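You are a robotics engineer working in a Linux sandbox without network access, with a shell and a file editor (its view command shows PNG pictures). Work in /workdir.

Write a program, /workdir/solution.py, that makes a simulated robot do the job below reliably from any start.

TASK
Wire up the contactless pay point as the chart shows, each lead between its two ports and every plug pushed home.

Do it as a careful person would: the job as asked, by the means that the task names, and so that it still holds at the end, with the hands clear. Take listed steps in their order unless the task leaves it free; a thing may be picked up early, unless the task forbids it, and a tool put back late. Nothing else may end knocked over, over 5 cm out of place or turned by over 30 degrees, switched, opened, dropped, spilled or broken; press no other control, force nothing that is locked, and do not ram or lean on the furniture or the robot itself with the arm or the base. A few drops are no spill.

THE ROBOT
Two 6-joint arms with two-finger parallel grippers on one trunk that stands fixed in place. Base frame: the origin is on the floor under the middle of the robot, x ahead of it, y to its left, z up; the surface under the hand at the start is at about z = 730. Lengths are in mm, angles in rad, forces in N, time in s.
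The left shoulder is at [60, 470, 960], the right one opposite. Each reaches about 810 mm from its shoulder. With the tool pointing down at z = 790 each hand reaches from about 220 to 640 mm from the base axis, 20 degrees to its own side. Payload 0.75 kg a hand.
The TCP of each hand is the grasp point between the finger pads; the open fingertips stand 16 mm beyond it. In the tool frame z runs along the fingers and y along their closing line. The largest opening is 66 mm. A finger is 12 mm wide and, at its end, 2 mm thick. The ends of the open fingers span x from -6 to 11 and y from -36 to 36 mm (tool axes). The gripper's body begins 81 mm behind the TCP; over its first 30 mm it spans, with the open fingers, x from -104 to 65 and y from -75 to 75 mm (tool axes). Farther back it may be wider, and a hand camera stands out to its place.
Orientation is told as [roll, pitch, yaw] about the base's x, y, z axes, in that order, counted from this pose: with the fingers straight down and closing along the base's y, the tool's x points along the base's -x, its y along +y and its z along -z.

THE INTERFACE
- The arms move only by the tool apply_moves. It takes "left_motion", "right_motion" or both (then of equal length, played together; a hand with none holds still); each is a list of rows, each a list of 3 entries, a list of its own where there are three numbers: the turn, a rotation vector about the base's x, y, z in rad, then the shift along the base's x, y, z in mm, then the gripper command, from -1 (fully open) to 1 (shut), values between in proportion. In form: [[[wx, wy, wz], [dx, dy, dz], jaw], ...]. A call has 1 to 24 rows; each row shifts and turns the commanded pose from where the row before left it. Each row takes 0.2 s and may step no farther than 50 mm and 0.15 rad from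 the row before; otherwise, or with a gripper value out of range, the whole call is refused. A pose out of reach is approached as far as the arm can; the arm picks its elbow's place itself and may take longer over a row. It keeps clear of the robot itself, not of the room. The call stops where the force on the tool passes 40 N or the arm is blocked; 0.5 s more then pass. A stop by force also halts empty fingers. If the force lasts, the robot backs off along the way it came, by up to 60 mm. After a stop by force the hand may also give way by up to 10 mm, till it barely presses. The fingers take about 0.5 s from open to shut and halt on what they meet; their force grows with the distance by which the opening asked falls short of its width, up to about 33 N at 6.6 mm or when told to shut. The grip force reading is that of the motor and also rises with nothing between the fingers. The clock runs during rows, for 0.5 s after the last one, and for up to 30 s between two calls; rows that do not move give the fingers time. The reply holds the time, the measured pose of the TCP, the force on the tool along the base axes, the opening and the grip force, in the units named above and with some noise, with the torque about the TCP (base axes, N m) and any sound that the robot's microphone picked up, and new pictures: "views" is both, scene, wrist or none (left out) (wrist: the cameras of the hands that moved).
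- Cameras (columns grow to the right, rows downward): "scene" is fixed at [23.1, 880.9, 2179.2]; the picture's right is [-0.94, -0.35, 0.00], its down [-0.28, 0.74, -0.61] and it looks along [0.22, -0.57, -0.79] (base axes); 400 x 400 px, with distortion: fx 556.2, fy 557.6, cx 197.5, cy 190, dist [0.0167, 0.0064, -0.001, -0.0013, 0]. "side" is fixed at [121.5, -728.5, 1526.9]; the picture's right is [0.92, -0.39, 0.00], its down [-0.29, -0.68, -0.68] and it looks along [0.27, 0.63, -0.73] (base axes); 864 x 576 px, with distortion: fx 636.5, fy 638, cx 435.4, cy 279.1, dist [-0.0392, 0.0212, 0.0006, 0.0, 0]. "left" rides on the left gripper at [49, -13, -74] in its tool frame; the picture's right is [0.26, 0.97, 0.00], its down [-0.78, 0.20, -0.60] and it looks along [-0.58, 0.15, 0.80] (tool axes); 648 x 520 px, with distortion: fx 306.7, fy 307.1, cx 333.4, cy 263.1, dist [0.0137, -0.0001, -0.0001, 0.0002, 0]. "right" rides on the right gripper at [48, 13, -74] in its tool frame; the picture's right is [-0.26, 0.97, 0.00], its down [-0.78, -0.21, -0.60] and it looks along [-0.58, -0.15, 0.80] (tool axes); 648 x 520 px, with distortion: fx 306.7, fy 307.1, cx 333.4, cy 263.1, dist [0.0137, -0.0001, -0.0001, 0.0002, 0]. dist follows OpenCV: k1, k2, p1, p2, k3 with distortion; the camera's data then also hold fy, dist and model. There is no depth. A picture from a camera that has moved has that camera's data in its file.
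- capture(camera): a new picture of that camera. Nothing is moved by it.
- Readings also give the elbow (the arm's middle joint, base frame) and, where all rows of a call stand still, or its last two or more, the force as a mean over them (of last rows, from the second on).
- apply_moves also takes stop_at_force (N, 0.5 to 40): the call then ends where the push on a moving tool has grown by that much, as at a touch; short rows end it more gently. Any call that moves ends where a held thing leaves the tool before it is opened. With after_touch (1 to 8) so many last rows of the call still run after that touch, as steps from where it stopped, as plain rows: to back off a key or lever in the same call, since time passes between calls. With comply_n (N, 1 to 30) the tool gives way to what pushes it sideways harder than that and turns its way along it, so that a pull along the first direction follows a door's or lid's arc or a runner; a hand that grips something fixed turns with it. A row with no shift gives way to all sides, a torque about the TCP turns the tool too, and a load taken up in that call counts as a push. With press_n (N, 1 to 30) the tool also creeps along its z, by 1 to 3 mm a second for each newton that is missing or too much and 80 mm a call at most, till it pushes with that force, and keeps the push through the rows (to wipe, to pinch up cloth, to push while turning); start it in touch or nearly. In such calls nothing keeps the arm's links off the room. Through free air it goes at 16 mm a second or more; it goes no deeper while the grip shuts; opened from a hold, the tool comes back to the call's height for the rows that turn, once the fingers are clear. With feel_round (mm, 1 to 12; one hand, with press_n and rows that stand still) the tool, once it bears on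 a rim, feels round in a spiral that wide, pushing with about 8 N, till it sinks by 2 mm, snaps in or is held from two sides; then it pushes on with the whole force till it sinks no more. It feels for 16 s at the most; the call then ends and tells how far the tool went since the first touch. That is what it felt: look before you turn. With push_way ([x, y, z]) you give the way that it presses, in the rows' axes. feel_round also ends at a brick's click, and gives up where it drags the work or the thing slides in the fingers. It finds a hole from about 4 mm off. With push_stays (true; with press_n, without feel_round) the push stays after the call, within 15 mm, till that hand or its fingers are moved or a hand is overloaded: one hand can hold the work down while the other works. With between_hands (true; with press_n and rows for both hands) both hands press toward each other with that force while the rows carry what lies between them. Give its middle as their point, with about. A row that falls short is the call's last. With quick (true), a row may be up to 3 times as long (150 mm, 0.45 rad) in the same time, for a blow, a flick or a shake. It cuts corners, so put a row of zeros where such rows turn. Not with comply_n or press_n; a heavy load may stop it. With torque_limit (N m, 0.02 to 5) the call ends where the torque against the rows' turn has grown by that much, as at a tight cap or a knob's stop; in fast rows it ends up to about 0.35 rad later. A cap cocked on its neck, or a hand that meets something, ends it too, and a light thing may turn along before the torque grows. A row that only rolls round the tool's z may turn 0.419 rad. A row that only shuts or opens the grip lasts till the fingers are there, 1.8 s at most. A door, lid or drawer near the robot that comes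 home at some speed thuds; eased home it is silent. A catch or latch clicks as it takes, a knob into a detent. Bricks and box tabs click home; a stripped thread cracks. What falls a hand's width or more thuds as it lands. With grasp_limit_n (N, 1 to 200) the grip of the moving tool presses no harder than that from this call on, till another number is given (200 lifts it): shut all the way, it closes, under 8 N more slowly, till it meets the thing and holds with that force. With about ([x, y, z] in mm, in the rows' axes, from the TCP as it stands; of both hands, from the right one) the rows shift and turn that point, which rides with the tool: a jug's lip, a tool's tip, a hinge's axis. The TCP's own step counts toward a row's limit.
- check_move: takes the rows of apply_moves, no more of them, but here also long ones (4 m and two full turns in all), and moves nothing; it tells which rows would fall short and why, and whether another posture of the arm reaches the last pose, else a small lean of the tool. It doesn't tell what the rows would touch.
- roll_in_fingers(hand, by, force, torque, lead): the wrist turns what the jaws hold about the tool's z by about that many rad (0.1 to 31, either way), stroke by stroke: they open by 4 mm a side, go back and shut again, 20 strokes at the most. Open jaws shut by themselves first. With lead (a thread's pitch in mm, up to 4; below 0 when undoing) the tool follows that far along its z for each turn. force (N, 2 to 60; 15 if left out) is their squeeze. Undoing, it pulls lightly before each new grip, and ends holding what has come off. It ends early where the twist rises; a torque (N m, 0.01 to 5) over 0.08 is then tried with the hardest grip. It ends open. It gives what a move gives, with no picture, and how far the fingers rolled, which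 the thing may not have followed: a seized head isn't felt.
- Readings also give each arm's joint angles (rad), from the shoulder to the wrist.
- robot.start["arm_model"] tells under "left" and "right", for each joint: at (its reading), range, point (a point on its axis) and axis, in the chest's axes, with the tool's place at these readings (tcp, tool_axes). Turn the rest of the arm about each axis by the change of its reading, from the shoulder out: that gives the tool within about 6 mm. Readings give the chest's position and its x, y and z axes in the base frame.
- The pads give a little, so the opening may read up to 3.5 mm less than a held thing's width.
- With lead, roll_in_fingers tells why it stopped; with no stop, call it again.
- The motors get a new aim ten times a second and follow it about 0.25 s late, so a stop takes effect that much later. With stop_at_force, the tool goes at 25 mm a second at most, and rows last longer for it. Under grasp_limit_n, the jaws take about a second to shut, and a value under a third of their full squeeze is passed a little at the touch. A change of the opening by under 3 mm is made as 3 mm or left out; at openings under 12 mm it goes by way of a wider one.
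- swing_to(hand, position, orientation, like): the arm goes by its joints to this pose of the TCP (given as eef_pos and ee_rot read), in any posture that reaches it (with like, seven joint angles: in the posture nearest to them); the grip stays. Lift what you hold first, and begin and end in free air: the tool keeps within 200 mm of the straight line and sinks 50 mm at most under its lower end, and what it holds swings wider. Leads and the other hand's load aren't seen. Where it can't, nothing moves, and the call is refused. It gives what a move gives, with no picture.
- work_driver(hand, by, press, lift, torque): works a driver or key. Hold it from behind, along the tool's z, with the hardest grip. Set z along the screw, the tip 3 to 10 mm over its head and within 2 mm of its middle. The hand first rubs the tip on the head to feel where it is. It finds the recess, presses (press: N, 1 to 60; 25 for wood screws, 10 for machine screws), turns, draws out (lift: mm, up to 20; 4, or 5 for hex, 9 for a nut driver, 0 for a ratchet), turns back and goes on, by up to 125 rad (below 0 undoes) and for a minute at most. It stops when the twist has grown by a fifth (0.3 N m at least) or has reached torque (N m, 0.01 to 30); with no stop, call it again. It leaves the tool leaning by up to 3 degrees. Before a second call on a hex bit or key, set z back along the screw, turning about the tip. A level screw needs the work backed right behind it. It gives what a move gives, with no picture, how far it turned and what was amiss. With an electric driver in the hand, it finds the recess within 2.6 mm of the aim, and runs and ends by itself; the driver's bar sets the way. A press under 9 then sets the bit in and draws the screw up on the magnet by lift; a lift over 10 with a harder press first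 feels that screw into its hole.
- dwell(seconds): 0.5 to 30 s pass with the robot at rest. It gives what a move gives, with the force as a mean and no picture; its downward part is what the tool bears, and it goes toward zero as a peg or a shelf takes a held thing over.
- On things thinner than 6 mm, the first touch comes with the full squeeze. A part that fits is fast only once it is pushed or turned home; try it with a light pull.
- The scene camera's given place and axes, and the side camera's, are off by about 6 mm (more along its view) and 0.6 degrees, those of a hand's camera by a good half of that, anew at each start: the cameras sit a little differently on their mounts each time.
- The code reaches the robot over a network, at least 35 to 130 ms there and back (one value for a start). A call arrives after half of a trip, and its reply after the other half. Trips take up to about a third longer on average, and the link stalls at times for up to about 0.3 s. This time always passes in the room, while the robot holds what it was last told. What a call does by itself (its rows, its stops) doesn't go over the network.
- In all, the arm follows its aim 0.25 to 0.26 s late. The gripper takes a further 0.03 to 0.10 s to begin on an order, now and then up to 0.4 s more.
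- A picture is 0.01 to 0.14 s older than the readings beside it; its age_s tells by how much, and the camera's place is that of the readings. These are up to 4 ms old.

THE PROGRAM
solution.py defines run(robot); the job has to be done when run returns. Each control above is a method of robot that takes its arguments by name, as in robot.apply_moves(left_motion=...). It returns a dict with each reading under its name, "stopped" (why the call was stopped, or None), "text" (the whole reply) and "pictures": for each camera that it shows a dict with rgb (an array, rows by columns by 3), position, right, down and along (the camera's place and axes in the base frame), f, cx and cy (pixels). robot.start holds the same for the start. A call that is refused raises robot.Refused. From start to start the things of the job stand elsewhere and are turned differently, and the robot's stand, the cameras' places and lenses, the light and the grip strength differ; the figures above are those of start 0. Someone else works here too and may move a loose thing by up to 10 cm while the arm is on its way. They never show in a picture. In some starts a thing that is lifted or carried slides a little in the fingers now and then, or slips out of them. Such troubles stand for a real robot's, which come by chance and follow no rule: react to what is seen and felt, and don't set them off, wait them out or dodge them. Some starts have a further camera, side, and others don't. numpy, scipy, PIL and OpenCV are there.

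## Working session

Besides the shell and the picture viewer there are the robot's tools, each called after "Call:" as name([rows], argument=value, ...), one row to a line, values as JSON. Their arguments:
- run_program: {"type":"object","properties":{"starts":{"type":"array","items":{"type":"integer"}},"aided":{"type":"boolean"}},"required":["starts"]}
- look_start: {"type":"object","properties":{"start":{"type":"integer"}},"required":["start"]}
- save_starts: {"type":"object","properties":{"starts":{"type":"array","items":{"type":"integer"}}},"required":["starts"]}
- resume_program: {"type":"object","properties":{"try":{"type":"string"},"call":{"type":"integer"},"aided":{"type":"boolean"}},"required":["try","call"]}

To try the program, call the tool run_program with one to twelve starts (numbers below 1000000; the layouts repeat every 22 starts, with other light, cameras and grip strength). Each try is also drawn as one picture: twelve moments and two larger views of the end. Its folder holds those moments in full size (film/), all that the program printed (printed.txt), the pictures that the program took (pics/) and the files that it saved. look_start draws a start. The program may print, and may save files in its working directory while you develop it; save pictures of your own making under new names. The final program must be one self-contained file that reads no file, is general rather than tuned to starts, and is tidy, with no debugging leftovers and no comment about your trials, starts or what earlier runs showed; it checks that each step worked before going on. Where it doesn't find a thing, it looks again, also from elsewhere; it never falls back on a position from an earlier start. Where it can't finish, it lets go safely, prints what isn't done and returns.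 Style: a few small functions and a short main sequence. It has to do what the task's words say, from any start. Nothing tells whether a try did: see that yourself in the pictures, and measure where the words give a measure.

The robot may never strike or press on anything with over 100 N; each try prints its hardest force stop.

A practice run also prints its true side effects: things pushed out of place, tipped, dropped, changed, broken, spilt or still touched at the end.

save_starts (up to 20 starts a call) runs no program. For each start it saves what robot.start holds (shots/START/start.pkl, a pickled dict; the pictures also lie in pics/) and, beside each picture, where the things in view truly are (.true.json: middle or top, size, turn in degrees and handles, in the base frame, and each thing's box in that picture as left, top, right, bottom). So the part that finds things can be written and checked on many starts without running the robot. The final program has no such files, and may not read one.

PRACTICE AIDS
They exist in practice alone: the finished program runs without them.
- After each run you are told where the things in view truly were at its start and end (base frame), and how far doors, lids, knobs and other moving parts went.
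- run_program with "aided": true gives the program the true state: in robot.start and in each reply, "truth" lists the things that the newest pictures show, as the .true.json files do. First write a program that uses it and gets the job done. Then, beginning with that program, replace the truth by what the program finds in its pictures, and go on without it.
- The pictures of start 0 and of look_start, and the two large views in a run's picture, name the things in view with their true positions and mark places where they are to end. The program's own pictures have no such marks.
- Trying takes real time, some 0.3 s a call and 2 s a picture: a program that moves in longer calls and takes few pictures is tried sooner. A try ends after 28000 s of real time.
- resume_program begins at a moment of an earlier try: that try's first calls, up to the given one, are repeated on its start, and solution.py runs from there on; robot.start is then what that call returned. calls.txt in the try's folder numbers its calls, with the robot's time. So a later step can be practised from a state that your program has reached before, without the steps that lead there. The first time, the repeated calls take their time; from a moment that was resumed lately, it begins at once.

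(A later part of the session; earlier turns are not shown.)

View /workdir/tmp/m1.png

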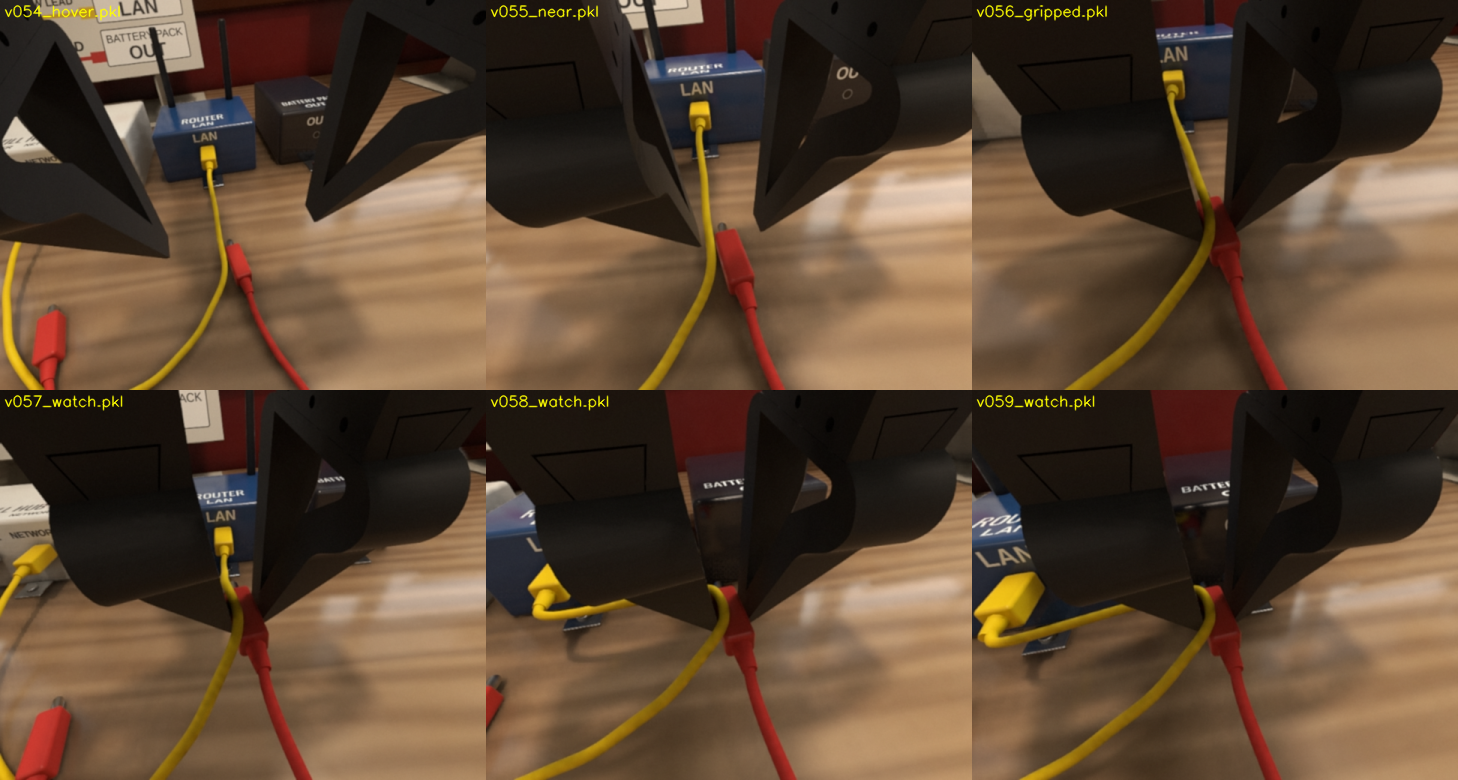

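```bash
cd /workdir; ls; wc -l src/*; cat build.sh; cat src/a_head.py src/b_geom.py src/c_marks.py
```

```text
__pycache__
ba0.py
bak
build.sh
dev.py
devlib.py
ed.py
exp.py
exp2.py
kin.py
lib.py
mont.py
pics
runs
shots
solution.py
src
start0
summ.py
t1.py
t10.py
t11.py
t12.py
t13.py
t14.py
t15.py
t16.py
t17.py
t18.py
t19.py
t2.py
t20.py
t21.py
t22.py
t3.py
t4.py
t5.py
t6.py
t7.py
t8.py
t9.py
tmp
util.py
vis.py
vv.py
   13 src/a_head.py
  102 src/b_geom.py
  175 src/c_marks.py
  225 src/d_arm.py
   66 src/e_survey.py
  142 src/f_plugs.py
  159 src/g_handle.py
  157 src/h_insert.py
 1039 total
#!/bin/bash
# dev build: src + hooks; final build: hooks stripped
cd /workdir
cat src/*.py dev.py > lib.py
if [ "$1" = final ]; then cat src/*.py | grep -vE '^\s*(dbg|keep|tell|note|finale)\(' > solution.py; else cp lib.py solution.py; fi
python -c "import ast;ast.parse(open('solution.py').read());import lib" && wc -l solution.py
"""Wire up the contactless pay point: four leads, eight plugs.

Lengths are in mm, angles in rad.  Places are told in the frame of the row of devices: its
origin is on the table under the middle of the hub's front, x into the devices, y left, z up.
"""
from collections import namedtuple

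import cv2
import numpy as np
from PIL import Image, ImageDraw, ImageFont
from scipy.optimize import least_squares
from scipy.spatial.transform import Rotation


# ---------------------------------------------------------------- geometry

def pose(turn=(0, 0, 0), shift=(0, 0, 0)):
    """4 x 4 pose (or a stack of them) from a rotation vector and a shift."""
    turn = np.asarray(turn, float)
    T = np.zeros(turn.shape[:-1] + (4, 4))
    T[..., :3, :3] = Rotation.from_rotvec(turn.reshape(-1, 3)).as_matrix().reshape(turn.shape + (3,))
    T[..., :3, 3] = shift
    T[..., 3, 3] = 1
    return T


def placed(position, roll=0.0, pitch=0.0, yaw=0.0):
    return pose(Rotation.from_euler('xyz', [roll, pitch, yaw]).as_rotvec(), position)


def hinge(axis, point, angle):
    T = pose(axis * np.asarray(angle)[..., None])
    T[..., :3, 3] = point - (T[..., :3, :3] @ point[..., None])[..., 0]
    return T


def apply(T, points):
    return np.asarray(points, float) @ T[:3, :3].T + T[:3, 3]


def between(A, B):
    """Turn and shift, along the fixed axes, that lead from pose A to pose B."""
    return np.r_[Rotation.from_matrix(B[:3, :3] @ A[:3, :3].T).as_rotvec(), B[:3, 3] - A[:3, 3]]


def apart(A, B):
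    """Distance between two poses; a turn counts as at the end of a 50 mm lever."""
    return norm(between(A, B) * [50, 50, 50, 1, 1, 1])


def moved(T, step):
    out = pose(step[:3]) @ T
    out[:3, 3] = T[:3, 3] + step[3:]
    return out


def shifted(T, shift):
    return pose(shift=shift) @ T


def grid(xs, ys, z):
    return np.stack(np.broadcast_arrays(xs[:, None], ys[None], z), -1).astype(float)


def climb(worth, spread, tries, stages):
    """Random search, ever narrower, for the step of most worth within about the spread."""
    steps, random = np.zeros((1, 6)), np.random.default_rng(0)
    for scatter, slop in stages:
        more = steps[random.integers(len(steps), size=tries)] + random.normal(size=(tries, 6)) * spread * scatter
        steps = np.r_[steps, more]
        values = worth(steps, slop)
        steps = steps[np.argsort(-values)[:tries // 100]]
    return steps[0], values.max()


inv, norm = np.linalg.inv, np.linalg.norm
DOWN = pose([0, np.pi, 0])


class View:
    """A picture, with the pose of its camera."""

    def __init__(self, picture):
        self.rgb = picture['rgb']
        self.gray = cv2.cvtColor(self.rgb, cv2.COLOR_RGB2GRAY).astype(np.float32)
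        self.f = np.array([picture['f'], picture.get('fy', picture['f'])])
        self.c = np.array([picture['cx'], picture['cy']])
        self.k = picture.get('dist', [0, 0])
        axes = np.array([picture['right'], picture['down'], picture['along']]).T
        self.read = pose(Rotation.from_matrix(axes).as_rotvec(), picture['position'])
        self.pose, self.tints = self.read, {}

    def swell(self, n):
        r = np.minimum((n * n).sum(-1, keepdims=True), 4)
        return 1 + self.k[0] * r + self.k[1] * r * r

    def pixels(self, local):
        n = local[..., :2] / np.maximum(local[..., 2:], 1e-3)
        return n * self.swell(n) * self.f + self.c

    def project(self, points):
        return self.pixels((np.asarray(points) - self.pose[:3, 3]) @ self.pose[:3, :3])

    def scale(self, place):
        """Pixels to the mm at this pose."""
        return self.f[0] / max((place - self.pose)[:3, 3] @ self.pose[:3, 2], 20)

    def sample(self, image, points, outside=0):
        """The image's values where these points (a 2D array of them) show."""
        return values_at(image, self.project(points), outside)


def values_at(image, pixels, outside=0):
    return cv2.remap(image, np.float32(pixels), None, cv2.INTER_LINEAR, borderValue=(outside,) * 3)


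# ---------------------------------------------------------------- the devices' lettering and ports as landmarks

# device: place along the row, width, depth, height
DEVICES = {'reader dock': (334.7, 100, 128, 60.4), 'receipt printer': (194.8, 120, 160, 105.3),
           'till hub': (0, 208, 120, 66.3), 'router': (-185.2, 108, 98, 62.3),
           'battery pack': (-310.5, 84, 138, 66.3)}
Port = namedtuple('Port', 'device label y kind colour label_size')
PORTS = [  # with the lead that the chart gives to each
    Port('receipt printer', 'DATA', 194.8, 'usb-a', 'grey', (32.6, 8.6)),
    Port('till hub', 'PRINTER', 25, 'usb-a', 'grey', (39.8, 6.4)),
    Port('router', 'LAN', -185.2, 'rj45', 'yellow', (24.8, 8.6)),
    Port('till hub', 'NETWORK', -25, 'rj45', 'yellow', (39.8, 5.5)),
    Port('reader dock', 'DATA', 334.7, 'usb-c', 'green', (32.6, 8.6)),
    Port('till hub', 'READER', 75, 'usb-a', 'green', (39.8, 6.6)),
    Port('battery pack', 'OUT', -310.5, 'barrel', 'red', (25.8, 8.8)),
    Port('till hub', 'POWER', -75, 'barrel', 'red', (39.8, 7.4))]
TITLES = {'receipt printer': (94, 13), 'till hub': (55, 14), 'router': (47, 14), 'battery pack': (66, 11)}
MOUTHS = {'usb-c': (9.3, 3.7), 'usb-a': (12.9, 5.4), 'rj45': (12.9, 9.4), 'barrel': (6.4, 6.4)}
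PORT_Z, LABEL_Z, TOP_LABEL_X, TITLE_X = 36.1, 52.8, 11.05, 27.1
DOTS = 6  # per mm, in the drawings
LETTER_WIDTH = {' ': 40, 'I': 40, 'L': 87, 'T': 87, 'E': 95, 'P': 95, 'Y': 95, 'O': 111, 'W': 135}


def lettering(text, width, height):
    """Bold capitals that fill a box."""
    font, cells = ImageFont.load_default(100), []
    for before, letter in zip(' ' + text, text):
        cell = np.zeros((100, LETTER_WIDTH.get(letter, 103)), np.float32)
        if letter != ' ':
            glyph = Image.new('L', (160, 160))
            ImageDraw.Draw(glyph).text((20, 10), letter, 255, font, stroke_width=3)
            side = 1 if letter in 'AWTY' else 8
            cell[:, side:-side] = cv2.resize(np.float32(glyph.crop(glyph.getbbox())) / 255,
                                             (cell.shape[1] - 2 * side, 100))
        if before + letter in ('AT', 'TA'):
            cells[-1][:, -10:] += cell[:, :10]
            cell = cell[:, 10:]
        cells.append(cell)
    ink = np.hstack(cells)
    used = np.flatnonzero(ink.any(0))
    return cv2.resize(ink[:, used[0]:used[-1] + 1], (round(width * DOTS), round(height * DOTS)),
                      interpolation=cv2.INTER_AREA)


def mouth(kind, device):
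    """A port's dark mouth, in a rim that shows on a dark device."""
    w, h = MOUTHS[kind]
    y, x = np.mgrid[:round((h + 6) * DOTS), :round((w + 6) * DOTS)] / DOTS
    x, y = abs(x - x.mean()), abs(y - y.mean())
    out = np.hypot(x, y) - w / 2 if kind == 'barrel' else np.maximum(x - w / 2, y - h / 2)
    hole, rim = (np.clip((edge - out) * DOTS + 0.5, 0, 1) for edge in (0.1, 0.75))
    shine, depth = {'till hub': (0, 1), 'receipt printer': (0.8, 0.7), 'router': (1, 0.3)}.get(device, (1, 0.03))
    return np.float32(shine * (rim - hole) - depth * hole)


class Mark:
    """A drawing that lies on a device's front or top."""

    def __init__(self, centre, on_top, ink):
        self.centre, self.ink = np.array(centre, float), ink
        down = np.array([-1, 0, 0] if on_top else [0, 0, -1])
        self.normal = np.cross(down, [0, -1, 0])
        half = np.array(ink.shape[::-1]) / DOTS / 2
        self.corners = self.centre + np.array([[-1, -1], [1, -1], [1, 1], [-1, 1]]) * half @ [[0, -1, 0], down]

    def drawn(self, corners, size, blur):
        """The drawing as it shows between these corners of a small picture."""
        h, w = self.ink.shape
        warp = cv2.getPerspectiveTransform(np.float32([[0, 0], [w, 0], [w, h], [0, h]]) - 0.5,
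                                           np.float32((corners + 0.5) * 3 - 0.5))
        fine = cv2.warpPerspective(cv2.GaussianBlur(self.ink, (0, 0), max(0.3, w / size[0] / 8)), warp,
                                   tuple(size * 3), borderMode=cv2.BORDER_REPLICATE)
        return cv2.GaussianBlur(cv2.resize(fine, tuple(size), interpolation=cv2.INTER_AREA), (0, 0), blur)

    def likeness(self, view, reach, blur):
        """Map of how well it fits round where the view expects it, and the pixel of the map's origin."""
        ray = view.pose[:3, 3] - self.centre
        if -ray @ view.pose[:3, 2] < 30 or ray @ self.normal < 0.22 * norm(ray):
            return None
        corners = view.project(self.corners)
        low = np.floor(corners.min(0)).astype(int)
        size = np.ceil(corners.max(0)).astype(int) - low + 1
        a, b = np.maximum(low - reach, 0), np.minimum(low + size + reach, view.gray.shape[::-1])
        if size.min() < 6 or size.max() > 250 or (b - a < size + 2).any():
            return None
        mask = cv2.fillConvexPoly(np.zeros(size[::-1], np.float32), np.int32(np.round(corners - low)), 1)
        drawing = self.drawn(corners - low, size, blur)
        return correlation(view.gray[a[1]:b[1], a[0]:b[0]], drawing, mask), view.project(self.centre) + a - low


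def word_marks(text, device, centre, on_top, width, height):
    ink = np.pad(lettering(text, width, height), 9) * (-1 if device == 'till hub' else 1)
    if width < 24:
        return [Mark(centre, on_top, ink)]
    part = ink.shape[1] // 2 + 9
    aside = np.array([0, (ink.shape[1] - part) / 2 / DOTS, 0])
    return [Mark(centre + aside, on_top, ink[:, :part]), Mark(centre - aside, on_top, ink[:, -part:])]


def landmarks():
    marks = []
    for device, label, y, kind, _, (w, h) in PORTS:
        top = DEVICES[device][3]
        scale = 0.98 if device == 'till hub' else 0.92
        marks.append(Mark([-0.4, y, PORT_Z], False, mouth(kind, device)))
        marks += word_marks(label, device, [0, y, LABEL_Z], False, w, h)
        marks += word_marks(label, device, [TOP_LABEL_X, y, top], True, w * scale, h)
    for device, size in TITLES.items():
        marks += word_marks(device.upper(), device, [TITLE_X, DEVICES[device][0], DEVICES[device][3]], True, *size)
    return marks


def correlation(image, drawing, mask):
    n, image = mask.sum(), image - image.mean()
    drawing = (drawing - (drawing * mask).sum() / n) * mask
    both, total, power = (cv2.matchTemplate(a, b, cv2.TM_CCORR)
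                          for a, b in ((image, drawing), (image, mask), (image * image, mask)))
    return both / np.sqrt((np.maximum(power - total ** 2 / n, 0) + 4 * n) * (drawing ** 2).sum() + 1e-9)


def summit(score, origin):
    """Place, to a fraction of a pixel, and height of a map's highest point."""
    y, x = np.unravel_index(score.argmax(), score.shape)
    if not (0 < x < score.shape[1] - 1 and 0 < y < score.shape[0] - 1):
        return origin, 0
    s = score[y - 1:y + 2, x - 1:x + 2].astype(float)
    cross = (s[2, 2] + s[0, 0] - s[0, 2] - s[2, 0]) / 4
    bend = np.array([[s[1, 2] + s[1, 0] - 2 * s[1, 1], cross], [cross, s[2, 1] + s[0, 1] - 2 * s[1, 1]]])
    if np.linalg.det(bend) <= 0:
        return origin, 0
    step = np.linalg.solve(bend, [(s[1, 2] - s[1, 0]) / 2, (s[2, 1] - s[0, 1]) / 2])
    return origin + [x, y] - np.clip(step, -1, 1), s[1, 1]


MARKS = landmarks()


def search_pose(view, spread):
    """Move the view's pose, within about the spread, to where most marks fit. Gives their vote."""
    distance = max(norm(view.pose[[0, 2], 3] - [0, 45]), 60)
    reach = int(min(2.5 * view.f[0] * np.hypot(spread[0], max(spread[3:]) / distance), 130))
    maps = [(mark.centre, *fit) for mark in MARKS if (fit := mark.likeness(view, reach, 1.3))]

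    def votes(steps, slop):
        axes = pose(steps[:, :3])[:, :3, :3] @ view.pose[:3, :3]
        total = -0.04 * ((steps / spread) ** 2).sum(1)
        for centre, score, origin in maps:
            local = ((centre - view.pose[:3, 3] - steps[:, None, 3:]) @ axes)[:, 0]
            at = np.round(view.pixels(local) - origin).astype(int)
            inside = (at >= 0).all(1) & (at < score.shape[::-1]).all(1)
            worth = cv2.dilate(2.4 * np.clip(score - 0.35, 0, 1) ** 2, np.ones((slop, slop)))
            total[inside] += worth[at[inside, 1], at[inside, 0]]
        return total

    step, vote = climb(votes, spread, 6000, ((1, 9), (0.35, 7), (0.15, 5), (0.06, 3), (0.03, 1)))
    view.pose = moved(view.pose, step)
    return vote


def fit_pose(view, prior, spread):
    """Fit the view's pose to the marks that show near their places; keep those that agree with it."""
    for reach in (7, 4, 3):
        seen = [(mark.centre, *summit(*fit)) for mark in MARKS if (fit := mark.likeness(view, reach, 0.9))]
        view.points = np.array([s[0] for s in seen if s[2] > 0.65]).reshape(-1, 3)
        view.spots = np.array([s[1] for s in seen if s[2] > 0.65]).reshape(-1, 2)

        def misfit(step):
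            view.pose = moved(prior, step)
            return np.r_[(view.project(view.points) - view.spots).ravel() / 0.3, step / spread]

        misfit(least_squares(misfit, between(prior, view.pose), loss='soft_l1', x_scale=spread).x)
    good = norm(view.project(view.points) - view.spots, axis=1) < 1.5
    view.points, view.spots = view.points[good], view.spots[good]
```

```bash
cd /workdir; cat src/d_arm.py src/e_survey.py
```

```text
# ---------------------------------------------------------------- the arms

JOINTS = [0, 1, 3, 4, 5, 6]
PLAY = np.array([3, 11, 5.5, 3, 3, 2]) / 1000  # about how far friction makes each joint trail its aim
STIFFNESS = np.array([70, 270, 295, 58, 110, 15]) * 1000.0  # of the joints, N mm / rad
# Outline of an open fingertip in the hand's frame: the tool's axes, from the middle of the fingers' ends.
FINGERTIP = np.array([[4.3, 49.7, -10.9], [6, 33, 0], [-6, 33, 0], [-4.3, 32, -20], [-4.3, 50, -26]])
TOOL_TO_HAND = pose(shift=[3.5, 0, 16])
ERROR_SPREAD = np.repeat([0.006, 3.5, 0.025, 0.008], [3, 3, 6, 6])  # camera's turn and shift, joints' offset and sag
ROW_SPREAD = np.array([1e-3, 1e-3, 0.02, 100, 100, 2])


class Arm:
    """One arm's chain of joints, with what the pictures have told about its errors."""

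    def __init__(self, side, start):
        model = start['arm_model'][side]
        chest = pose(shift=start['chest position'])
        self.side, self.sign = side, 1 if side == 'left' else -1
        self.axis = np.array(model['axis'])[JOINTS]
        self.axis /= norm(self.axis, axis=1, keepdims=True)
        self.point = apply(chest, model['point'])[JOINTS]
        self.at, self.limits = np.array(model['at'])[JOINTS], np.array(model['range'])[JOINTS].T
        self.tool = chest @ pose(Rotation.from_matrix(np.array(model['tool_axes']).T).as_rotvec(), model['tcp'])
        self.error, self.slack, self.play, self.jaw = np.zeros(18), np.zeros(6), PLAY, -1.0
        self.q, self.mount_shift, self.views = self.at, None, []
        self.update(start)
        self.aim = self.q
        self.camera = inv(self.read) @ View(start['pictures'][side]).read
        self.to_hand = inv(self.camera) @ TOOL_TO_HAND

    def chain(self, q):
        """The tool's pose as it reads at these joint angles, the joints' axes and points on them."""
        T, axes, points = np.eye(4), [], []
        for axis, point, turn in zip(self.axis, self.point, hinge(self.axis, self.point, q - self.at)):
            axes.append(T[:3, :3] @ axis)
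            points.append(apply(T, point))
            T = T @ turn
        return T @ self.tool, np.array(axes), np.array(points)

    @staticmethod
    def true_camera(error, read, axes, points):
        """The camera's true pose in the base frame from its read pose; takes stacks too."""
        lever = np.cross(axes, read[..., None, :3, 3] - points)[..., 2] / 500
        turns = hinge(axes, points, error[6:12] + error[12:] * lever)
        T = read @ pose(error[:3], error[3:6])
        for j in reversed(range(6)):
            T = turns[..., j, :, :] @ T
        return T

    def hand(self, q):
        """The hand's true pose in the base frame, and the joints' axes and points."""
        tool, axes, points = self.chain(q)
        return self.true_camera(self.error, tool @ self.camera, axes, points) @ self.to_hand, axes, points

    def solve(self, chain, goal, q):
        """Joint angles near q that bring the chain's end to the goal, and by how much it falls short."""
        weight = np.repeat([200, 1], 3)
        for _ in range(40):
            T, axes, points = chain(q)
            gap = between(T, goal) * weight
            if norm(gap) < 0.02:
                break
            J = np.c_[200 * axes, np.cross(axes, T[:3, 3] - points)].T
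            q = np.clip(q + np.clip(np.linalg.solve(J.T @ J + 25 * np.eye(6), J.T @ gap), -0.3, 0.3), *self.limits)
        return q, norm(gap)

    def update(self, reply):
        self.read = placed(reply[self.side + '_eef_pos'], *reply[self.side + '_ee_rot']) @ DOWN
        self.q = self.solve(self.chain, self.read, np.array(reply[self.side + '_joint angles'])[JOINTS])[0]
        self.opening = reply[self.side + '_opening']
        self.force = np.array(reply.get(self.side + '_mean force', reply[self.side + '_ft_force']))

    def find_fingers(self):
        """Learn from the open fingertips, which stand still in the pictures, how the camera sits on the hand."""
        view = View.__new__(View)
        view.__dict__.update(self.views[-1].__dict__, pose=inv(TOOL_TO_HAND) @ self.camera)
        gray = np.max([v.gray for v in self.views], axis=0)
        spots = []
        for side in (1, -1):
            outline = view.project(FINGERTIP * [1, side, 1])
            x, y = np.round(outline[1]).astype(int)
            fine = cv2.fillPoly(np.ones((244, 244), np.float32),
                                [np.int32(np.round((outline - [x, y] + 30.5) * 64 - 8))], 0, shift=4)
            drawing = cv2.GaussianBlur(cv2.resize(fine, (61, 61), interpolation=cv2.INTER_AREA), (0, 0), 1)
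            window = gray[y - 75:y + 76, x - 75:x + 76]
            dark, bright = np.percentile(window, [8, 80])
            window = np.clip(window, dark + 10, 10 + (dark + bright) / 2).astype(np.float32)
            spot, fit = summit(cv2.matchTemplate(window, drawing, cv2.TM_CCOEFF_NORMED), outline[1] - 45)
            if fit < 0.93:
                return False
            spots.append(spot)
        tips = FINGERTIP[1] * [[1, 1, 1], [1, -1, 1]]
        shift = least_squares(lambda s: (view.project(tips - s) - spots).ravel(), np.zeros(3)).x
        self.to_hand = inv(shifted(view.pose, shift))
        self.mount_shift = shift @ view.pose[:3, :3]
        return True


class Rig:
    """The robot, moved and seen in the frame of the row of devices."""

    def __init__(self, robot):
        self.robot, self.reply, self.snaps, self.overviews = robot, robot.start, 0, []
        self.arms = [Arm(side, robot.start) for side in ('left', 'right')]
        self.row = np.array([0, 0, 0, 520, 0, 730.0])  # turn and shift of the row in the base frame

    def to_row(self, row=None):
        row = self.row if row is None else row
        return inv(pose(row[:3], row[3:]))

    def where(self, arm):
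        return self.to_row() @ arm.hand(arm.q)[0]

    def joints(self, arm, goal, q=None):
        return arm.solve(arm.hand, inv(self.to_row()) @ goal, arm.q if q is None else q)

    def command(self, arm, aim, speed=35, rest=2):
        """Lead the arm's command straight to these joint angles. False if the robot stopped on the way."""
        step = between(arm.chain(arm.aim)[0], arm.chain(aim)[0])
        n = int(np.ceil(max(norm(step[:3]) / 0.11, norm(step[3:]) / speed, 1)))
        rows = [[list(step[:3] / n), list(step[3:] / n), arm.jaw]] * n + [[[0, 0, 0], [0, 0, 0], arm.jaw]] * rest
        for i in range(0, len(rows), 24):
            self.reply = self.robot.apply_moves(**{arm.side + '_motion': rows[i:i + 24]})
            self.snaps += any(line.startswith('heard') and 'snap' in line for line in self.reply['text'].splitlines())
            for each in self.arms:
                each.update(self.reply)
            if self.reply['stopped']:
                arm.aim, arm.slack = arm.q, np.zeros(6)
                return False
        arm.aim = aim
        return True

    def move(self, arm, goal, speed=35):
        """One straight move of the hand, with the aim set ahead by the joints' friction."""
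        before = arm.q
        turn = self.joints(arm, goal)[0] - before
        ahead = np.where(abs(turn) > 0.0012, np.sign(turn) * arm.play, arm.slack)
        turned_back = ahead * arm.slack < 0
        step = turn + ahead - arm.slack
        if not self.command(arm, arm.aim + step, speed):
            return False
        if abs(turn).max() < 0.06:
            short = (before + turn - arm.q) * np.sign(turn)
            arm.play = np.clip(arm.play + 0.2 * turned_back * short, 0.3 * PLAY, 2 * PLAY)
        arm.slack = np.clip(arm.slack + step - (arm.q - before), -arm.play, arm.play)
        return True

    def nudge(self, arm, shift):
        """A small step on along the way that the hand has been going, its friction already taken up."""
        return self.command(arm, arm.aim + self.joints(arm, shifted(self.where(arm), shift))[0] - arm.q)

    def settle(self, arm, goal, within):
        """Move until the hand is within so many mm of its place, or rests on something."""
        for _ in range(7):
            if apart(self.where(arm), goal) < within or not self.move(arm, goal) or arm.force[2] > 8:
                break

    def press(self, arm, lag, goal, point, force):
        """Push toward the devices at this point of the hand: each joint's aim leads by its lag and its give."""
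        q = self.joints(arm, goal)[0]
        T, axes, points = arm.hand(q)
        torque = np.cross(axes, apply(T, point) - points) @ self.to_row()[0, :3] * force
        return self.command(arm, q + lag + torque / STIFFNESS)

    def set_jaws(self, arm, opening):
        arm.jaw = float(1 - opening / 33)
        self.command(arm, arm.aim)

    def picture(self, arm):
        self.reply = self.robot.capture(camera=arm.side)
        if arm.side + '_eef_pos' in self.reply:
            arm.update(self.reply)
        view = View(self.reply['pictures'][arm.side])
        view.joints = arm.chain(arm.q)[1:]
        view.pose = self.to_row() @ arm.true_camera(arm.error, view.read, *view.joints)
        return view

    def look(self, arm, spread=None):
        """A picture whose pose is fitted to the marks in it; the arm's errors are learnt anew."""
        view = self.picture(arm)
        prior = view.pose
        if spread is not None:
            search_pose(view, spread)
        fit_pose(view, prior, np.repeat([0.01, 2], 3) if spread is None else spread)
        arm.views.append(view)
        self.calibrate()
        return view

    def calibrate(self):
        """Fit the row's place and both arms' errors to the marks in the first and the latest pictures."""
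        data = []
        for arm in self.arms:
            views = [v for v in arm.views[:8] + arm.views[8:][-25:] if len(v.points) > 1]
            data.append(views and (
                views[0], np.repeat(range(len(views)), [len(v.points) for v in views]),
                np.concatenate([v.points for v in views]), np.concatenate([v.spots for v in views]),
                np.array([v.read for v in views]), *np.array([v.joints for v in views]).swapaxes(0, 1)))

        def misfit(x):
            out = [(x[:6] - [0, 0, 0, 520, 0, 730]) / ROW_SPREAD]
            for arm, error, seen in zip(self.arms, x[6:].reshape(2, -1), data):
                out.append(error / ERROR_SPREAD)
                if arm.mount_shift is not None:
                    out.append((error[3:6] - arm.mount_shift) / 1.0)
                if seen:
                    lens, which, points, spots, *posture = seen
                    T = (self.to_row(x[:6]) @ arm.true_camera(error, *posture))[which]
                    local = ((points - T[:, :3, 3])[:, None] @ T[:, :3, :3])[:, 0]
                    out.append((lens.pixels(local) - spots).ravel() / 0.4)
            return np.concatenate(out)

        x = least_squares(misfit, np.r_[self.row, self.arms[0].error, self.arms[1].error], loss='soft_l1',
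                          x_scale=np.r_[ROW_SPREAD, ERROR_SPREAD, ERROR_SPREAD], max_nfev=15, ftol=1e-4).x
        self.row, self.arms[0].error, self.arms[1].error = x[:6], x[6:24], x[24:]
        for arm in self.arms:
            for view in arm.views[-25:]:
                view.pose = self.to_row() @ arm.true_camera(arm.error, view.read, *view.joints)


def hand_pose(position, pitch, yaw=0.0):
    """The hand with its fingers' ends at a place, leaning forward by the pitch."""
    return placed(position, 0, -pitch, yaw) @ DOWN


# ---------------------------------------------------------------- finding the row and calibrating

def find_row(rig, arm):
    """Try places of the row in a picture from this arm, and take the one at which most marks fit."""
    view, spread = rig.picture(arm), np.array([0.04, 0.04, 0.04, 25, 35, 10])
    guess, best = view.pose, (0, None)
    for shift in [(x, y, 0) for x in (-35, 35) for y in (-150, -50, 50, 150)]:
        view.pose = shifted(guess, shift)
        vote = search_pose(view, spread)
        best = max(best, (vote, view.pose), key=lambda b: b[0])
    if best[0] < 3:
        return False
    view.pose = best[1]
    fit_pose(view, best[1], spread)
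    if len(view.points) < 8:
        return False
    rig.row[3:5] -= (view.pose - guess)[:2, 3]
    arm.views.append(view)
    rig.calibrate()
    return True


def rest(rig, arm):
    rig.move(arm, rig.to_row() @ hand_pose([340, arm.sign * 330, 960], 0.15))


def overlook(rig, arm, aside, x=-185):
    """A picture of the table from above, so far to the arm's side of the robot."""
    rig.move(arm, hand_pose([x, arm.sign * aside - rig.row[4], 180], 0))
    rig.overviews.append(rig.look(arm, np.repeat([0.013, 4], 3)))
    return rig.overviews[-1]


def survey(rig):
    """Find the row, then look at it from several sides with each hand to learn the arms' errors."""
    wide = np.repeat([0.04, 12], 3)
    for arm in rig.arms:
        rest(rig, arm)
    for arm in rig.arms[::-1]:
        s = arm.sign
        for x, y, z in ((380, 110, 920), (340, 170, 900), (410, 60, 930)):
            rig.move(arm, rig.to_row() @ hand_pose([x, s * y, z], 0.6))
            if len(rig.look(arm, wide).points) >= 6 if rig.arms[1].views else find_row(rig, arm):
                break
        else:
            raise Stuck('the devices were not found')
        middle = -rig.row[4]
        near, far = sorted((y for y, *_ in DEVICES.values() if y * s > 0), key=abs)
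        for place, pitch, yaw in (([-150, middle + s * 70, 110], 0.6, 0), ([-100, s * 60 + middle / 2, 75], 0.4, -s * 0.35),
                                  ([-75, near, 60], 0.4, 0), ([-70, far, 55], 0.25, 0),
                                  ([-140, far, 120], 0.25, -s * 0.45)):
            rig.move(arm, hand_pose(place, pitch, yaw))
            rig.look(arm, wide)
        for n, aside in enumerate((330, 190, 50, 120, 260)):
            overlook(rig, arm, aside)
            if n >= 2 and arm.find_fingers():
                break
        rest(rig, arm)
    rig.calibrate()


class Stuck(Exception):
    """A step cannot be finished."""
```

```bash
cd /workdir; cat src/f_plugs.py src/g_handle.py
```

```text
# ---------------------------------------------------------------- seeing plugs

# A plug's frame: from the middle of its body, x toward its metal tip, z up.
PLUGS = {'usb-c': (14, 9, 6), 'usb-a': (17, 10, 9), 'rj45': (15, 13, 13), 'barrel': (12, 12, 10)}  # width, height, tip
BODY, BOOT, BEVEL = 29.8, 9, 1.4
KINDS = {'grey': ['usb-a'], 'yellow': ['rj45'], 'green': ['usb-a', 'usb-c'], 'red': ['barrel']}
HUES = {'grey': (-0.23, 0.32), 'yellow': (-0.04, -1.2), 'green': (-1.0, -0.29), 'red': (0.88, 0.16)}  # against the wood
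TABLE_X, TABLE_Y = np.arange(-290, -16, 2.0), np.arange(-480, 440, 2.0)


def tint(view, colour):
    """How much each pixel has this lead's colour, from 0 to 1."""
    if colour not in view.tints:
        table = view.sample(view.rgb, grid(TABLE_X[::3], TABLE_Y[::3], 0)).reshape(-1, 3)
        wood = np.median(np.r_[table[table.sum(1) > 170], [[137, 104, 74]]], axis=0)
        light = np.log((cv2.GaussianBlur(np.float32(view.rgb), (0, 0), 0.8) + 4) / np.float32(wood))
        x, y = np.float32(HUES[colour]) / norm(HUES[colour]) ** 2
        red, blue = light[..., 0] - light[..., 1], light[..., 2] - light[..., 1]
        along, across = red * x + blue * y, red * y - blue * x
        bright = np.clip(4 * (light.mean(2) + (0.65 if colour == 'grey' else 1.5)), 0, 1)
        view.tints[colour] = np.float32(np.clip(1.7 * along - 0.45, 0, 1) * np.clip(2 - 4 * abs(across), 0, 1) * bright)
    return view.tints[colour]


def solids(kind):
    """Points on the hulls of a plug's body and of its boot."""
    width, height, _ = PLUGS[kind]
    ways = np.stack(np.meshgrid(*[[0, 0.5, 1]] * 3), -1).reshape(-1, 3)[1:]
    corner = np.array([BODY, width - 0.3, height - 0.2]) / 2 - BEVEL + BEVEL * ways / norm(ways, axis=1, keepdims=True)
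    body = (np.stack(np.meshgrid(*[[-1, 1]] * 3), -1).reshape(-1, 1, 3) * corner).reshape(-1, 3)
    turn = np.linspace(0, 2 * np.pi, 16, endpoint=False)
    boot = [np.c_[0 * turn - BODY / 2 - back, radius * np.cos(turn), radius * np.sin(turn)]
            for back, radius in ((0, 4.1), (2 * BOOT, 1.9))]
    return body, np.concatenate(boot)


def outline(view, place, kind):
    """Points of the plug that lie on its outline in the picture, and the outward ways there."""
    clouds, points, normals, scale = solids(kind), [], [], view.scale(place)
    flat = [np.float32(view.project(apply(place, cloud))) for cloud in clouds]
    hulls = [cv2.convexHull(f, returnPoints=False)[:, 0] for f in flat]
    for part in (0, 1):
        for a, b in zip(hulls[part], np.roll(hulls[part], -1)):
            start, run, step = clouds[part][a], clouds[part][b] - clouds[part][a], flat[part][b] - flat[part][a]
            count = int(min(norm(step) / scale, norm(run)) / (1 + part))
            for share in (np.arange(count) + 0.5) / max(count, 1):
                inside = cv2.pointPolygonTest(flat[1 - part][hulls[1 - part]], tuple(flat[part][a] + share * step), True)
                if inside < -2 and start[0] + share * run[0] > -BODY / 2 - BOOT:
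                    points.append(start + share * run)
                    normals.append(np.array([step[1], -step[0]]) / norm(step))
    return np.reshape(points, (-1, 3)), np.reshape(normals, (-1, 2))


def strangeness(view, place, colour):
    """How far each pixel's colour lies from that of the plug at this place; shade counts for little."""
    inner = apply(place, grid(np.linspace(-11, 11, 9), np.linspace(-4, 4, 5), 3))
    weight = view.sample(tint(view, colour), inner)[..., None] ** 2 + 1e-4
    own = np.float32((view.sample(view.rgb, inner) * weight).sum((0, 1)) / weight.sum() + 1)
    image = cv2.GaussianBlur(np.float32(view.rgb), (0, 0), 0.7) / np.float32(norm(own))
    along = image @ (own / norm(own))
    return np.sqrt(np.maximum((image ** 2).sum(2) - along ** 2, 0) + (0.2 * (along - 1)) ** 2)


def edges_near(strange, spots, normals, reach):
    """Where the plug's colour ends along each normal, within the reach, and how clear that is (0 to 1)."""
    offsets = np.arange(-reach - 1, reach + 1.1, 0.25)
    profile = values_at(strange, spots[:, None] + offsets[:, None] * normals[:, None], 1)
    rise = (profile[:, 8:] - profile[:, :-8]) * np.clip(2 - profile[:, :-8] / 0.2, 0, 1)
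    return spots + offsets[4:-4][rise.argmax(1), None] * normals, np.clip(rise.max(1) / 0.04 - 0.3, 0, 1)


def fit_plug(view, guess, colour, kind, spread):
    """The plug's pose within about the spread round the guess, and the share of its outline that shows there."""
    scale, strange = view.scale(guess), strangeness(view, guess, colour)
    points, normals = outline(view, guess, kind)

    def pixels(steps):
        T = guess @ pose(steps[..., :3], steps[..., 3:])
        return view.project(points @ T[..., :3, :3].swapaxes(-1, -2) + T[..., None, :3, 3])

    def worth(steps, slop):
        inside, outside = pixels(steps) + np.multiply.outer([-1, 1], normals[None] * max(slop * scale, 1))
        rise = np.clip((values_at(strange, outside) - values_at(strange, inside, 1)) / 0.1, 0, 1)
        return (values_at(tint(view, colour), inside) * (0.3 + rise)).mean(1) - 0.003 * ((steps / spread) ** 2).sum(1)

    def misfit(s):
        miss = ((pixels(s) - edges) * normals).sum(1)
        return np.r_[1.2 * clear * miss / np.sqrt(1 + (miss / 0.8) ** 2), s / spread]

    if len(points) < 30:
        return guess, 0
    step = climb(worth, spread, 600, ((1, 2.5), (0.5, 1.7), (0.3, 1), (0.15, 0.7), (0.08, 0.5)))[0]
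    for reach in (max(scale, 2), 2, 2):
        points, normals = outline(view, guess @ pose(step[:3], step[3:]), kind)
        if len(points) < 30:
            return guess, 0
        edges, clear = edges_near(strange, pixels(step), normals, reach)
        step = least_squares(misfit, step, x_scale=spread, max_nfev=8).x
    near = abs(((pixels(step) - edges) * normals).sum(1)) < 1
    tinted = values_at(tint(view, colour), (pixels(step) - max(scale, 2) * normals)[None])[0]
    return guess @ pose(step[:3], step[3:]), (clear * near * np.minimum(2.5 * tinted, 1)).mean()


def stencil(yaw):
    """Weights round a plug's middle, seen from above: for its colour on it, against it round about."""
    x, y, _ = abs(np.moveaxis(apply(placed([40, 0, 0]) @ placed([0, 0, 0], yaw=-yaw), grid(*[np.arange(-44, 45, 2.0)] * 2, 0)), -1, 0))
    x -= 40
    on = (abs(x) < 14) & (y < 6) | (abs(x + 22) < 16) & (y < 2.5)
    off = (abs(x) < 20) & (abs(y - 15) < 3) | (abs(x - 32) < 7) & (y < 8) | (abs(x + 28) < 7) & (abs(y - 10) < 3)
    return np.float32(on / on.sum() - off / off.sum())


YAWS = np.linspace(-np.pi, np.pi, 32, endpoint=False)
STENCILS = [stencil(yaw) for yaw in YAWS]
ON_TABLE = np.array([0.02, 0.02, 0.12, 3, 3, 0.7])


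def tail(view, place, colour):
    """How clearly a lead leaves the back of the plug, from 0 to 1."""
    across = view.sample(tint(view, colour), apply(place, grid(np.arange(-34, -21.0), np.arange(-12, 13.0), 0)), np.nan)
    return np.clip(np.nan_to_num(2 * np.mean(across[:, 9:16].max(1) - across[:, [0, 2, -3, -1]].mean(1)), nan=0.75), 0, 1)


def plugs_in(view, colour):
    """The plugs of this colour that lie on the table in a picture: quality, kind and pose."""
    top = view.sample(tint(view, colour), grid(TABLE_X, TABLE_Y, 6))
    fits = np.array([cv2.filter2D(top, -1, s) + 0.1 * np.cos(yaw) for s, yaw in zip(STENCILS, YAWS)])
    found = []
    for _ in range(5):
        k, i, j = np.unravel_index(fits.argmax(), fits.shape)
        if fits[k, i, j] < 0.55:
            break
        fits[:, np.hypot(TABLE_X[:, None] - TABLE_X[i], TABLE_Y - TABLE_Y[j]) < 30] = 0
        readings = []
        for kind in KINDS[colour]:
            place = placed([TABLE_X[i], TABLE_Y[j], PLUGS[kind][1] / 2], yaw=YAWS[k])
            place, quality = fit_plug(view, place, colour, kind, ON_TABLE)
            readings.append((quality * tail(view, place, colour), kind, place))
        found.append(max(readings, key=lambda r: r[0]))
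    return found


# ---------------------------------------------------------------- taking plugs and putting them down

PITCHES = [0.13, 0.2, 0.26, 0.33, 0.4, 0.47, 0.54, 0.6, 0.66]  # by which the hand may lean forward
CARRY_Z, CARRY_X = 58, -85
STEADY = np.array([0.015, 0.02, 0.015, 0.8, 1.0, 0.6])  # a plug's place in the fingers just after the grip
SLID = np.array([0.015, 0.15, 0.02, 4, 0.7, 4])


class Plug:
    def __init__(self, colour, kind, place):
        self.colour, self.kind, self.place = colour, kind, place
        self.held = None  # its pose in the hand

    width, height, tip = (property(lambda self, i=i: PLUGS[self.kind][i]) for i in range(3))

    def grip(self, pitch):
        """The hand's pose on the plug, its lower corners just above the table."""
        return hand_pose([4, 0, 0.8 + 6 * np.sin(pitch) - self.height / 2], pitch)

    def nose(self):
        return apply(self.held, [BODY / 2 + self.tip, 0, 0])


def flat(place):
    return placed(place[:3, 3], yaw=np.arctan2(place[1, 0], place[0, 0]))


def aloft(place):
    return placed([min(place[0, 3], CARRY_X), place[1, 3], CARRY_Z], yaw=np.arctan2(place[1, 0], place[0, 0]))


def before_port(port, gap):
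    """A plug's pose in line with a port, with this gap between its body and the device."""
    return placed([-BODY / 2 - gap, port.y, PORT_Z])


def loose_plugs(views, colour, least=0.5):
    """The plugs of a lead that lie on the table in these pictures."""
    kept = []
    for quality, kind, place in sorted((f for view in views for f in plugs_in(view, colour)), key=lambda f: -f[0]):
        if quality > least and all(norm((place - plug.place)[:2, 3]) > 25 for plug in kept):
            kept.append(Plug(colour, kind, place))
    return kept[:2]


def strain(rig, arm, plug, pitch, places):
    """How awkward it is to hold the plug at these places: a stretched elbow and a straight wrist count most."""
    worst = 0
    for place in places:
        q, short = rig.joints(arm, flat(place) @ plug.grip(pitch), arm.at)
        if short > 0.5 or min(*(q - arm.limits[0]), *(arm.limits[1] - q)) < 0.04 or q[2] < 0.7 or q[4] < 0.22:
            return np.inf
        worst = max(worst, (1.3 - q[2]) / 0.15, (0.45 - q[4]) / 0.15)
    return worst ** 2 + ((pitch - 0.35) / 0.17) ** 2


def ways(rig, plug, places):
    """The arms and pitches with which the plug can be held at all these places, the easiest first."""
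    strains = {(arm, pitch): strain(rig, arm, plug, pitch, places) for arm in rig.arms for pitch in PITCHES}
    return sorted((way for way in strains if strains[way] < np.inf), key=strains.get)


def hover(rig, arm, plug, pitch):
    """A picture of the plug from above and behind."""
    rig.set_jaws(arm, 66)
    rig.move(arm, shifted(flat(plug.place) @ pose(shift=[-35, 0, 0]) @ plug.grip(pitch), [0, 0, 65]))
    rig.overviews.append(rig.look(arm))
    return rig.overviews[-1]


def grasp(rig, arm, plug, pitch, higher):
    """Close the fingers on the plug. Gives how far above its proper place the grip is, or None if it missed."""
    rig.set_jaws(arm, plug.width + 15)
    rig.settle(arm, shifted(flat(plug.place) @ plug.grip(pitch), [0, 0, 22]), 2.5)
    view = rig.look(arm)
    plug.place, quality = fit_plug(view, plug.place, plug.colour, plug.kind, ON_TABLE * [1, 1, 0.4, 1, 1, 1])
    keep(view, 'near', place=plug.place, kind=plug.kind, colour=plug.colour, q=quality)
    if quality < 0.3:
        return None
    grip = flat(plug.place) @ plug.grip(pitch)
    rig.move(arm, shifted(grip, [0, 0, higher + 6]), speed=10)
    rig.settle(arm, shifted(grip, [0, 0, higher]), 1.4)
    dbg('down', between(grip, rig.where(arm)) * DEG, arm.force)
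    rig.set_jaws(arm, 0)
    plug.kind = min(KINDS[plug.colour], key=lambda kind: abs(PLUGS[kind][0] - 1.1 - arm.opening))
    along, _, up = (plug.grip(pitch) @ inv(rig.where(arm)) @ plug.place)[:3, 3]
    plug.held = inv(plug.grip(pitch)) @ pose(shift=[along, 0, up])
    dbg('grip', plug.colour, plug.kind, quality, along, up, arm.opening, plug.width)
    tell(rig, arm, plug, 'gripped', True)
    return -up if holds(arm, plug) else None


def holds(arm, plug):
    return -2.6 < arm.opening - plug.width < 0.2


def carry(rig, arm, plug, place):
    """Move the held plug to a pose. False if it has left the fingers."""
    rig.move(arm, place @ inv(plug.held))
    return holds(arm, plug)


def watch(rig, arm, plug, spread):
    """Look at the held plug, and follow it if it has slid in the fingers. False if it doesn't show."""
    view = rig.look(arm)
    hand = view.pose @ arm.to_hand
    same, slid = (fit_plug(view, hand @ plug.held, plug.colour, plug.kind, s) for s in (spread, SLID))
    dbg('watch', same[1], slid[1], between(hand @ plug.held, same[0]) * DEG, between(hand @ plug.held, slid[0]) * DEG, len(view.points))
    keep(view, 'watch', place=hand @ plug.held, kind=plug.kind, colour=plug.colour, q=max(same[1], slid[1]))
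    place, quality = slid if slid[1] > 1.5 * same[1] + 0.1 else same
    plug.held = inv(hand) @ place
    tell(rig, arm, plug, 'watched')
    return quality > 0.2


def let_go(rig, arm, plug):
    """Open the fingers a little and draw them up and back."""
    rig.set_jaws(arm, plug.width + 12)
    rig.move(arm, shifted(rig.where(arm), [-12, 0, 50]), speed=15)
    rig.set_jaws(arm, 66)


def clear_spots(rig, plug, x, y):
    """Places on the table for the plug, those first that are free of leads and near this one."""
    table, covered = grid(TABLE_X, TABLE_Y, 3), np.full((len(TABLE_X), len(TABLE_Y)), 0.3, np.float32)
    for view in rig.overviews[-12:]:
        leads = np.max([tint(view, colour) * (0.3 if colour == plug.colour else 1) for colour in HUES], axis=0)
        covered = np.where(view.sample(view.gray, table) > 55, view.sample(leads, table), covered)
    cost = cv2.GaussianBlur(cv2.blur(covered, (19, 27)), (0, 0), 3) + norm(table[..., :2] - [x, y], axis=2) / 2000
    cost[(TABLE_X > -75) | (TABLE_X < 320 - rig.row[3])] = np.inf
    for i, j in zip(*np.unravel_index(np.argsort(cost[::4, ::4], axis=None)[:250], cost[::4, ::4].shape)):
        yield placed([TABLE_X[4 * i], TABLE_Y[4 * j], plug.height / 2])


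def resting_place(rig, arm, plug, pitch, port):
    """A clear spot from which an arm can take the plug to its port, even if its lead swings it round a little."""
    onward = ways(rig, plug, [before_port(port, -5)])
    onward = [way for way in onward if way[0] is arm] or onward
    other = onward[0][0]
    near = (-110, plug.place[1, 3]) if other is arm else (355 - rig.row[3], other.sign * 25 - rig.row[4])
    for swing in (0.5, 0.25, 0):
        for spot in clear_spots(rig, plug, *near):
            swung = spot @ pose([0, 0, other.sign * swing])
            if strain(rig, arm, plug, pitch, [spot]) < 14 and any(strain(rig, a, plug, p, [swung]) < 14 for a, p in onward[:3]):
                return spot
    return flat(plug.place)


def put_down(rig, arm, plug, pitch, port):
    plug.place = resting_place(rig, arm, plug, pitch, port)
    dbg('put down', plug.place[:3, 3])
    if carry(rig, arm, plug, aloft(rig.where(arm) @ plug.held)) and carry(rig, arm, plug, aloft(plug.place)):
        low = plug.place @ inv(plug.held)
        low[2, 3] = max(low[2, 3], (plug.place @ plug.grip(pitch))[2, 3])
        rig.move(arm, shifted(low, [0, 0, 10]), speed=15)
        rig.settle(arm, shifted(low, [0, 0, 1.5]), 2.5)
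    let_go(rig, arm, plug)
```

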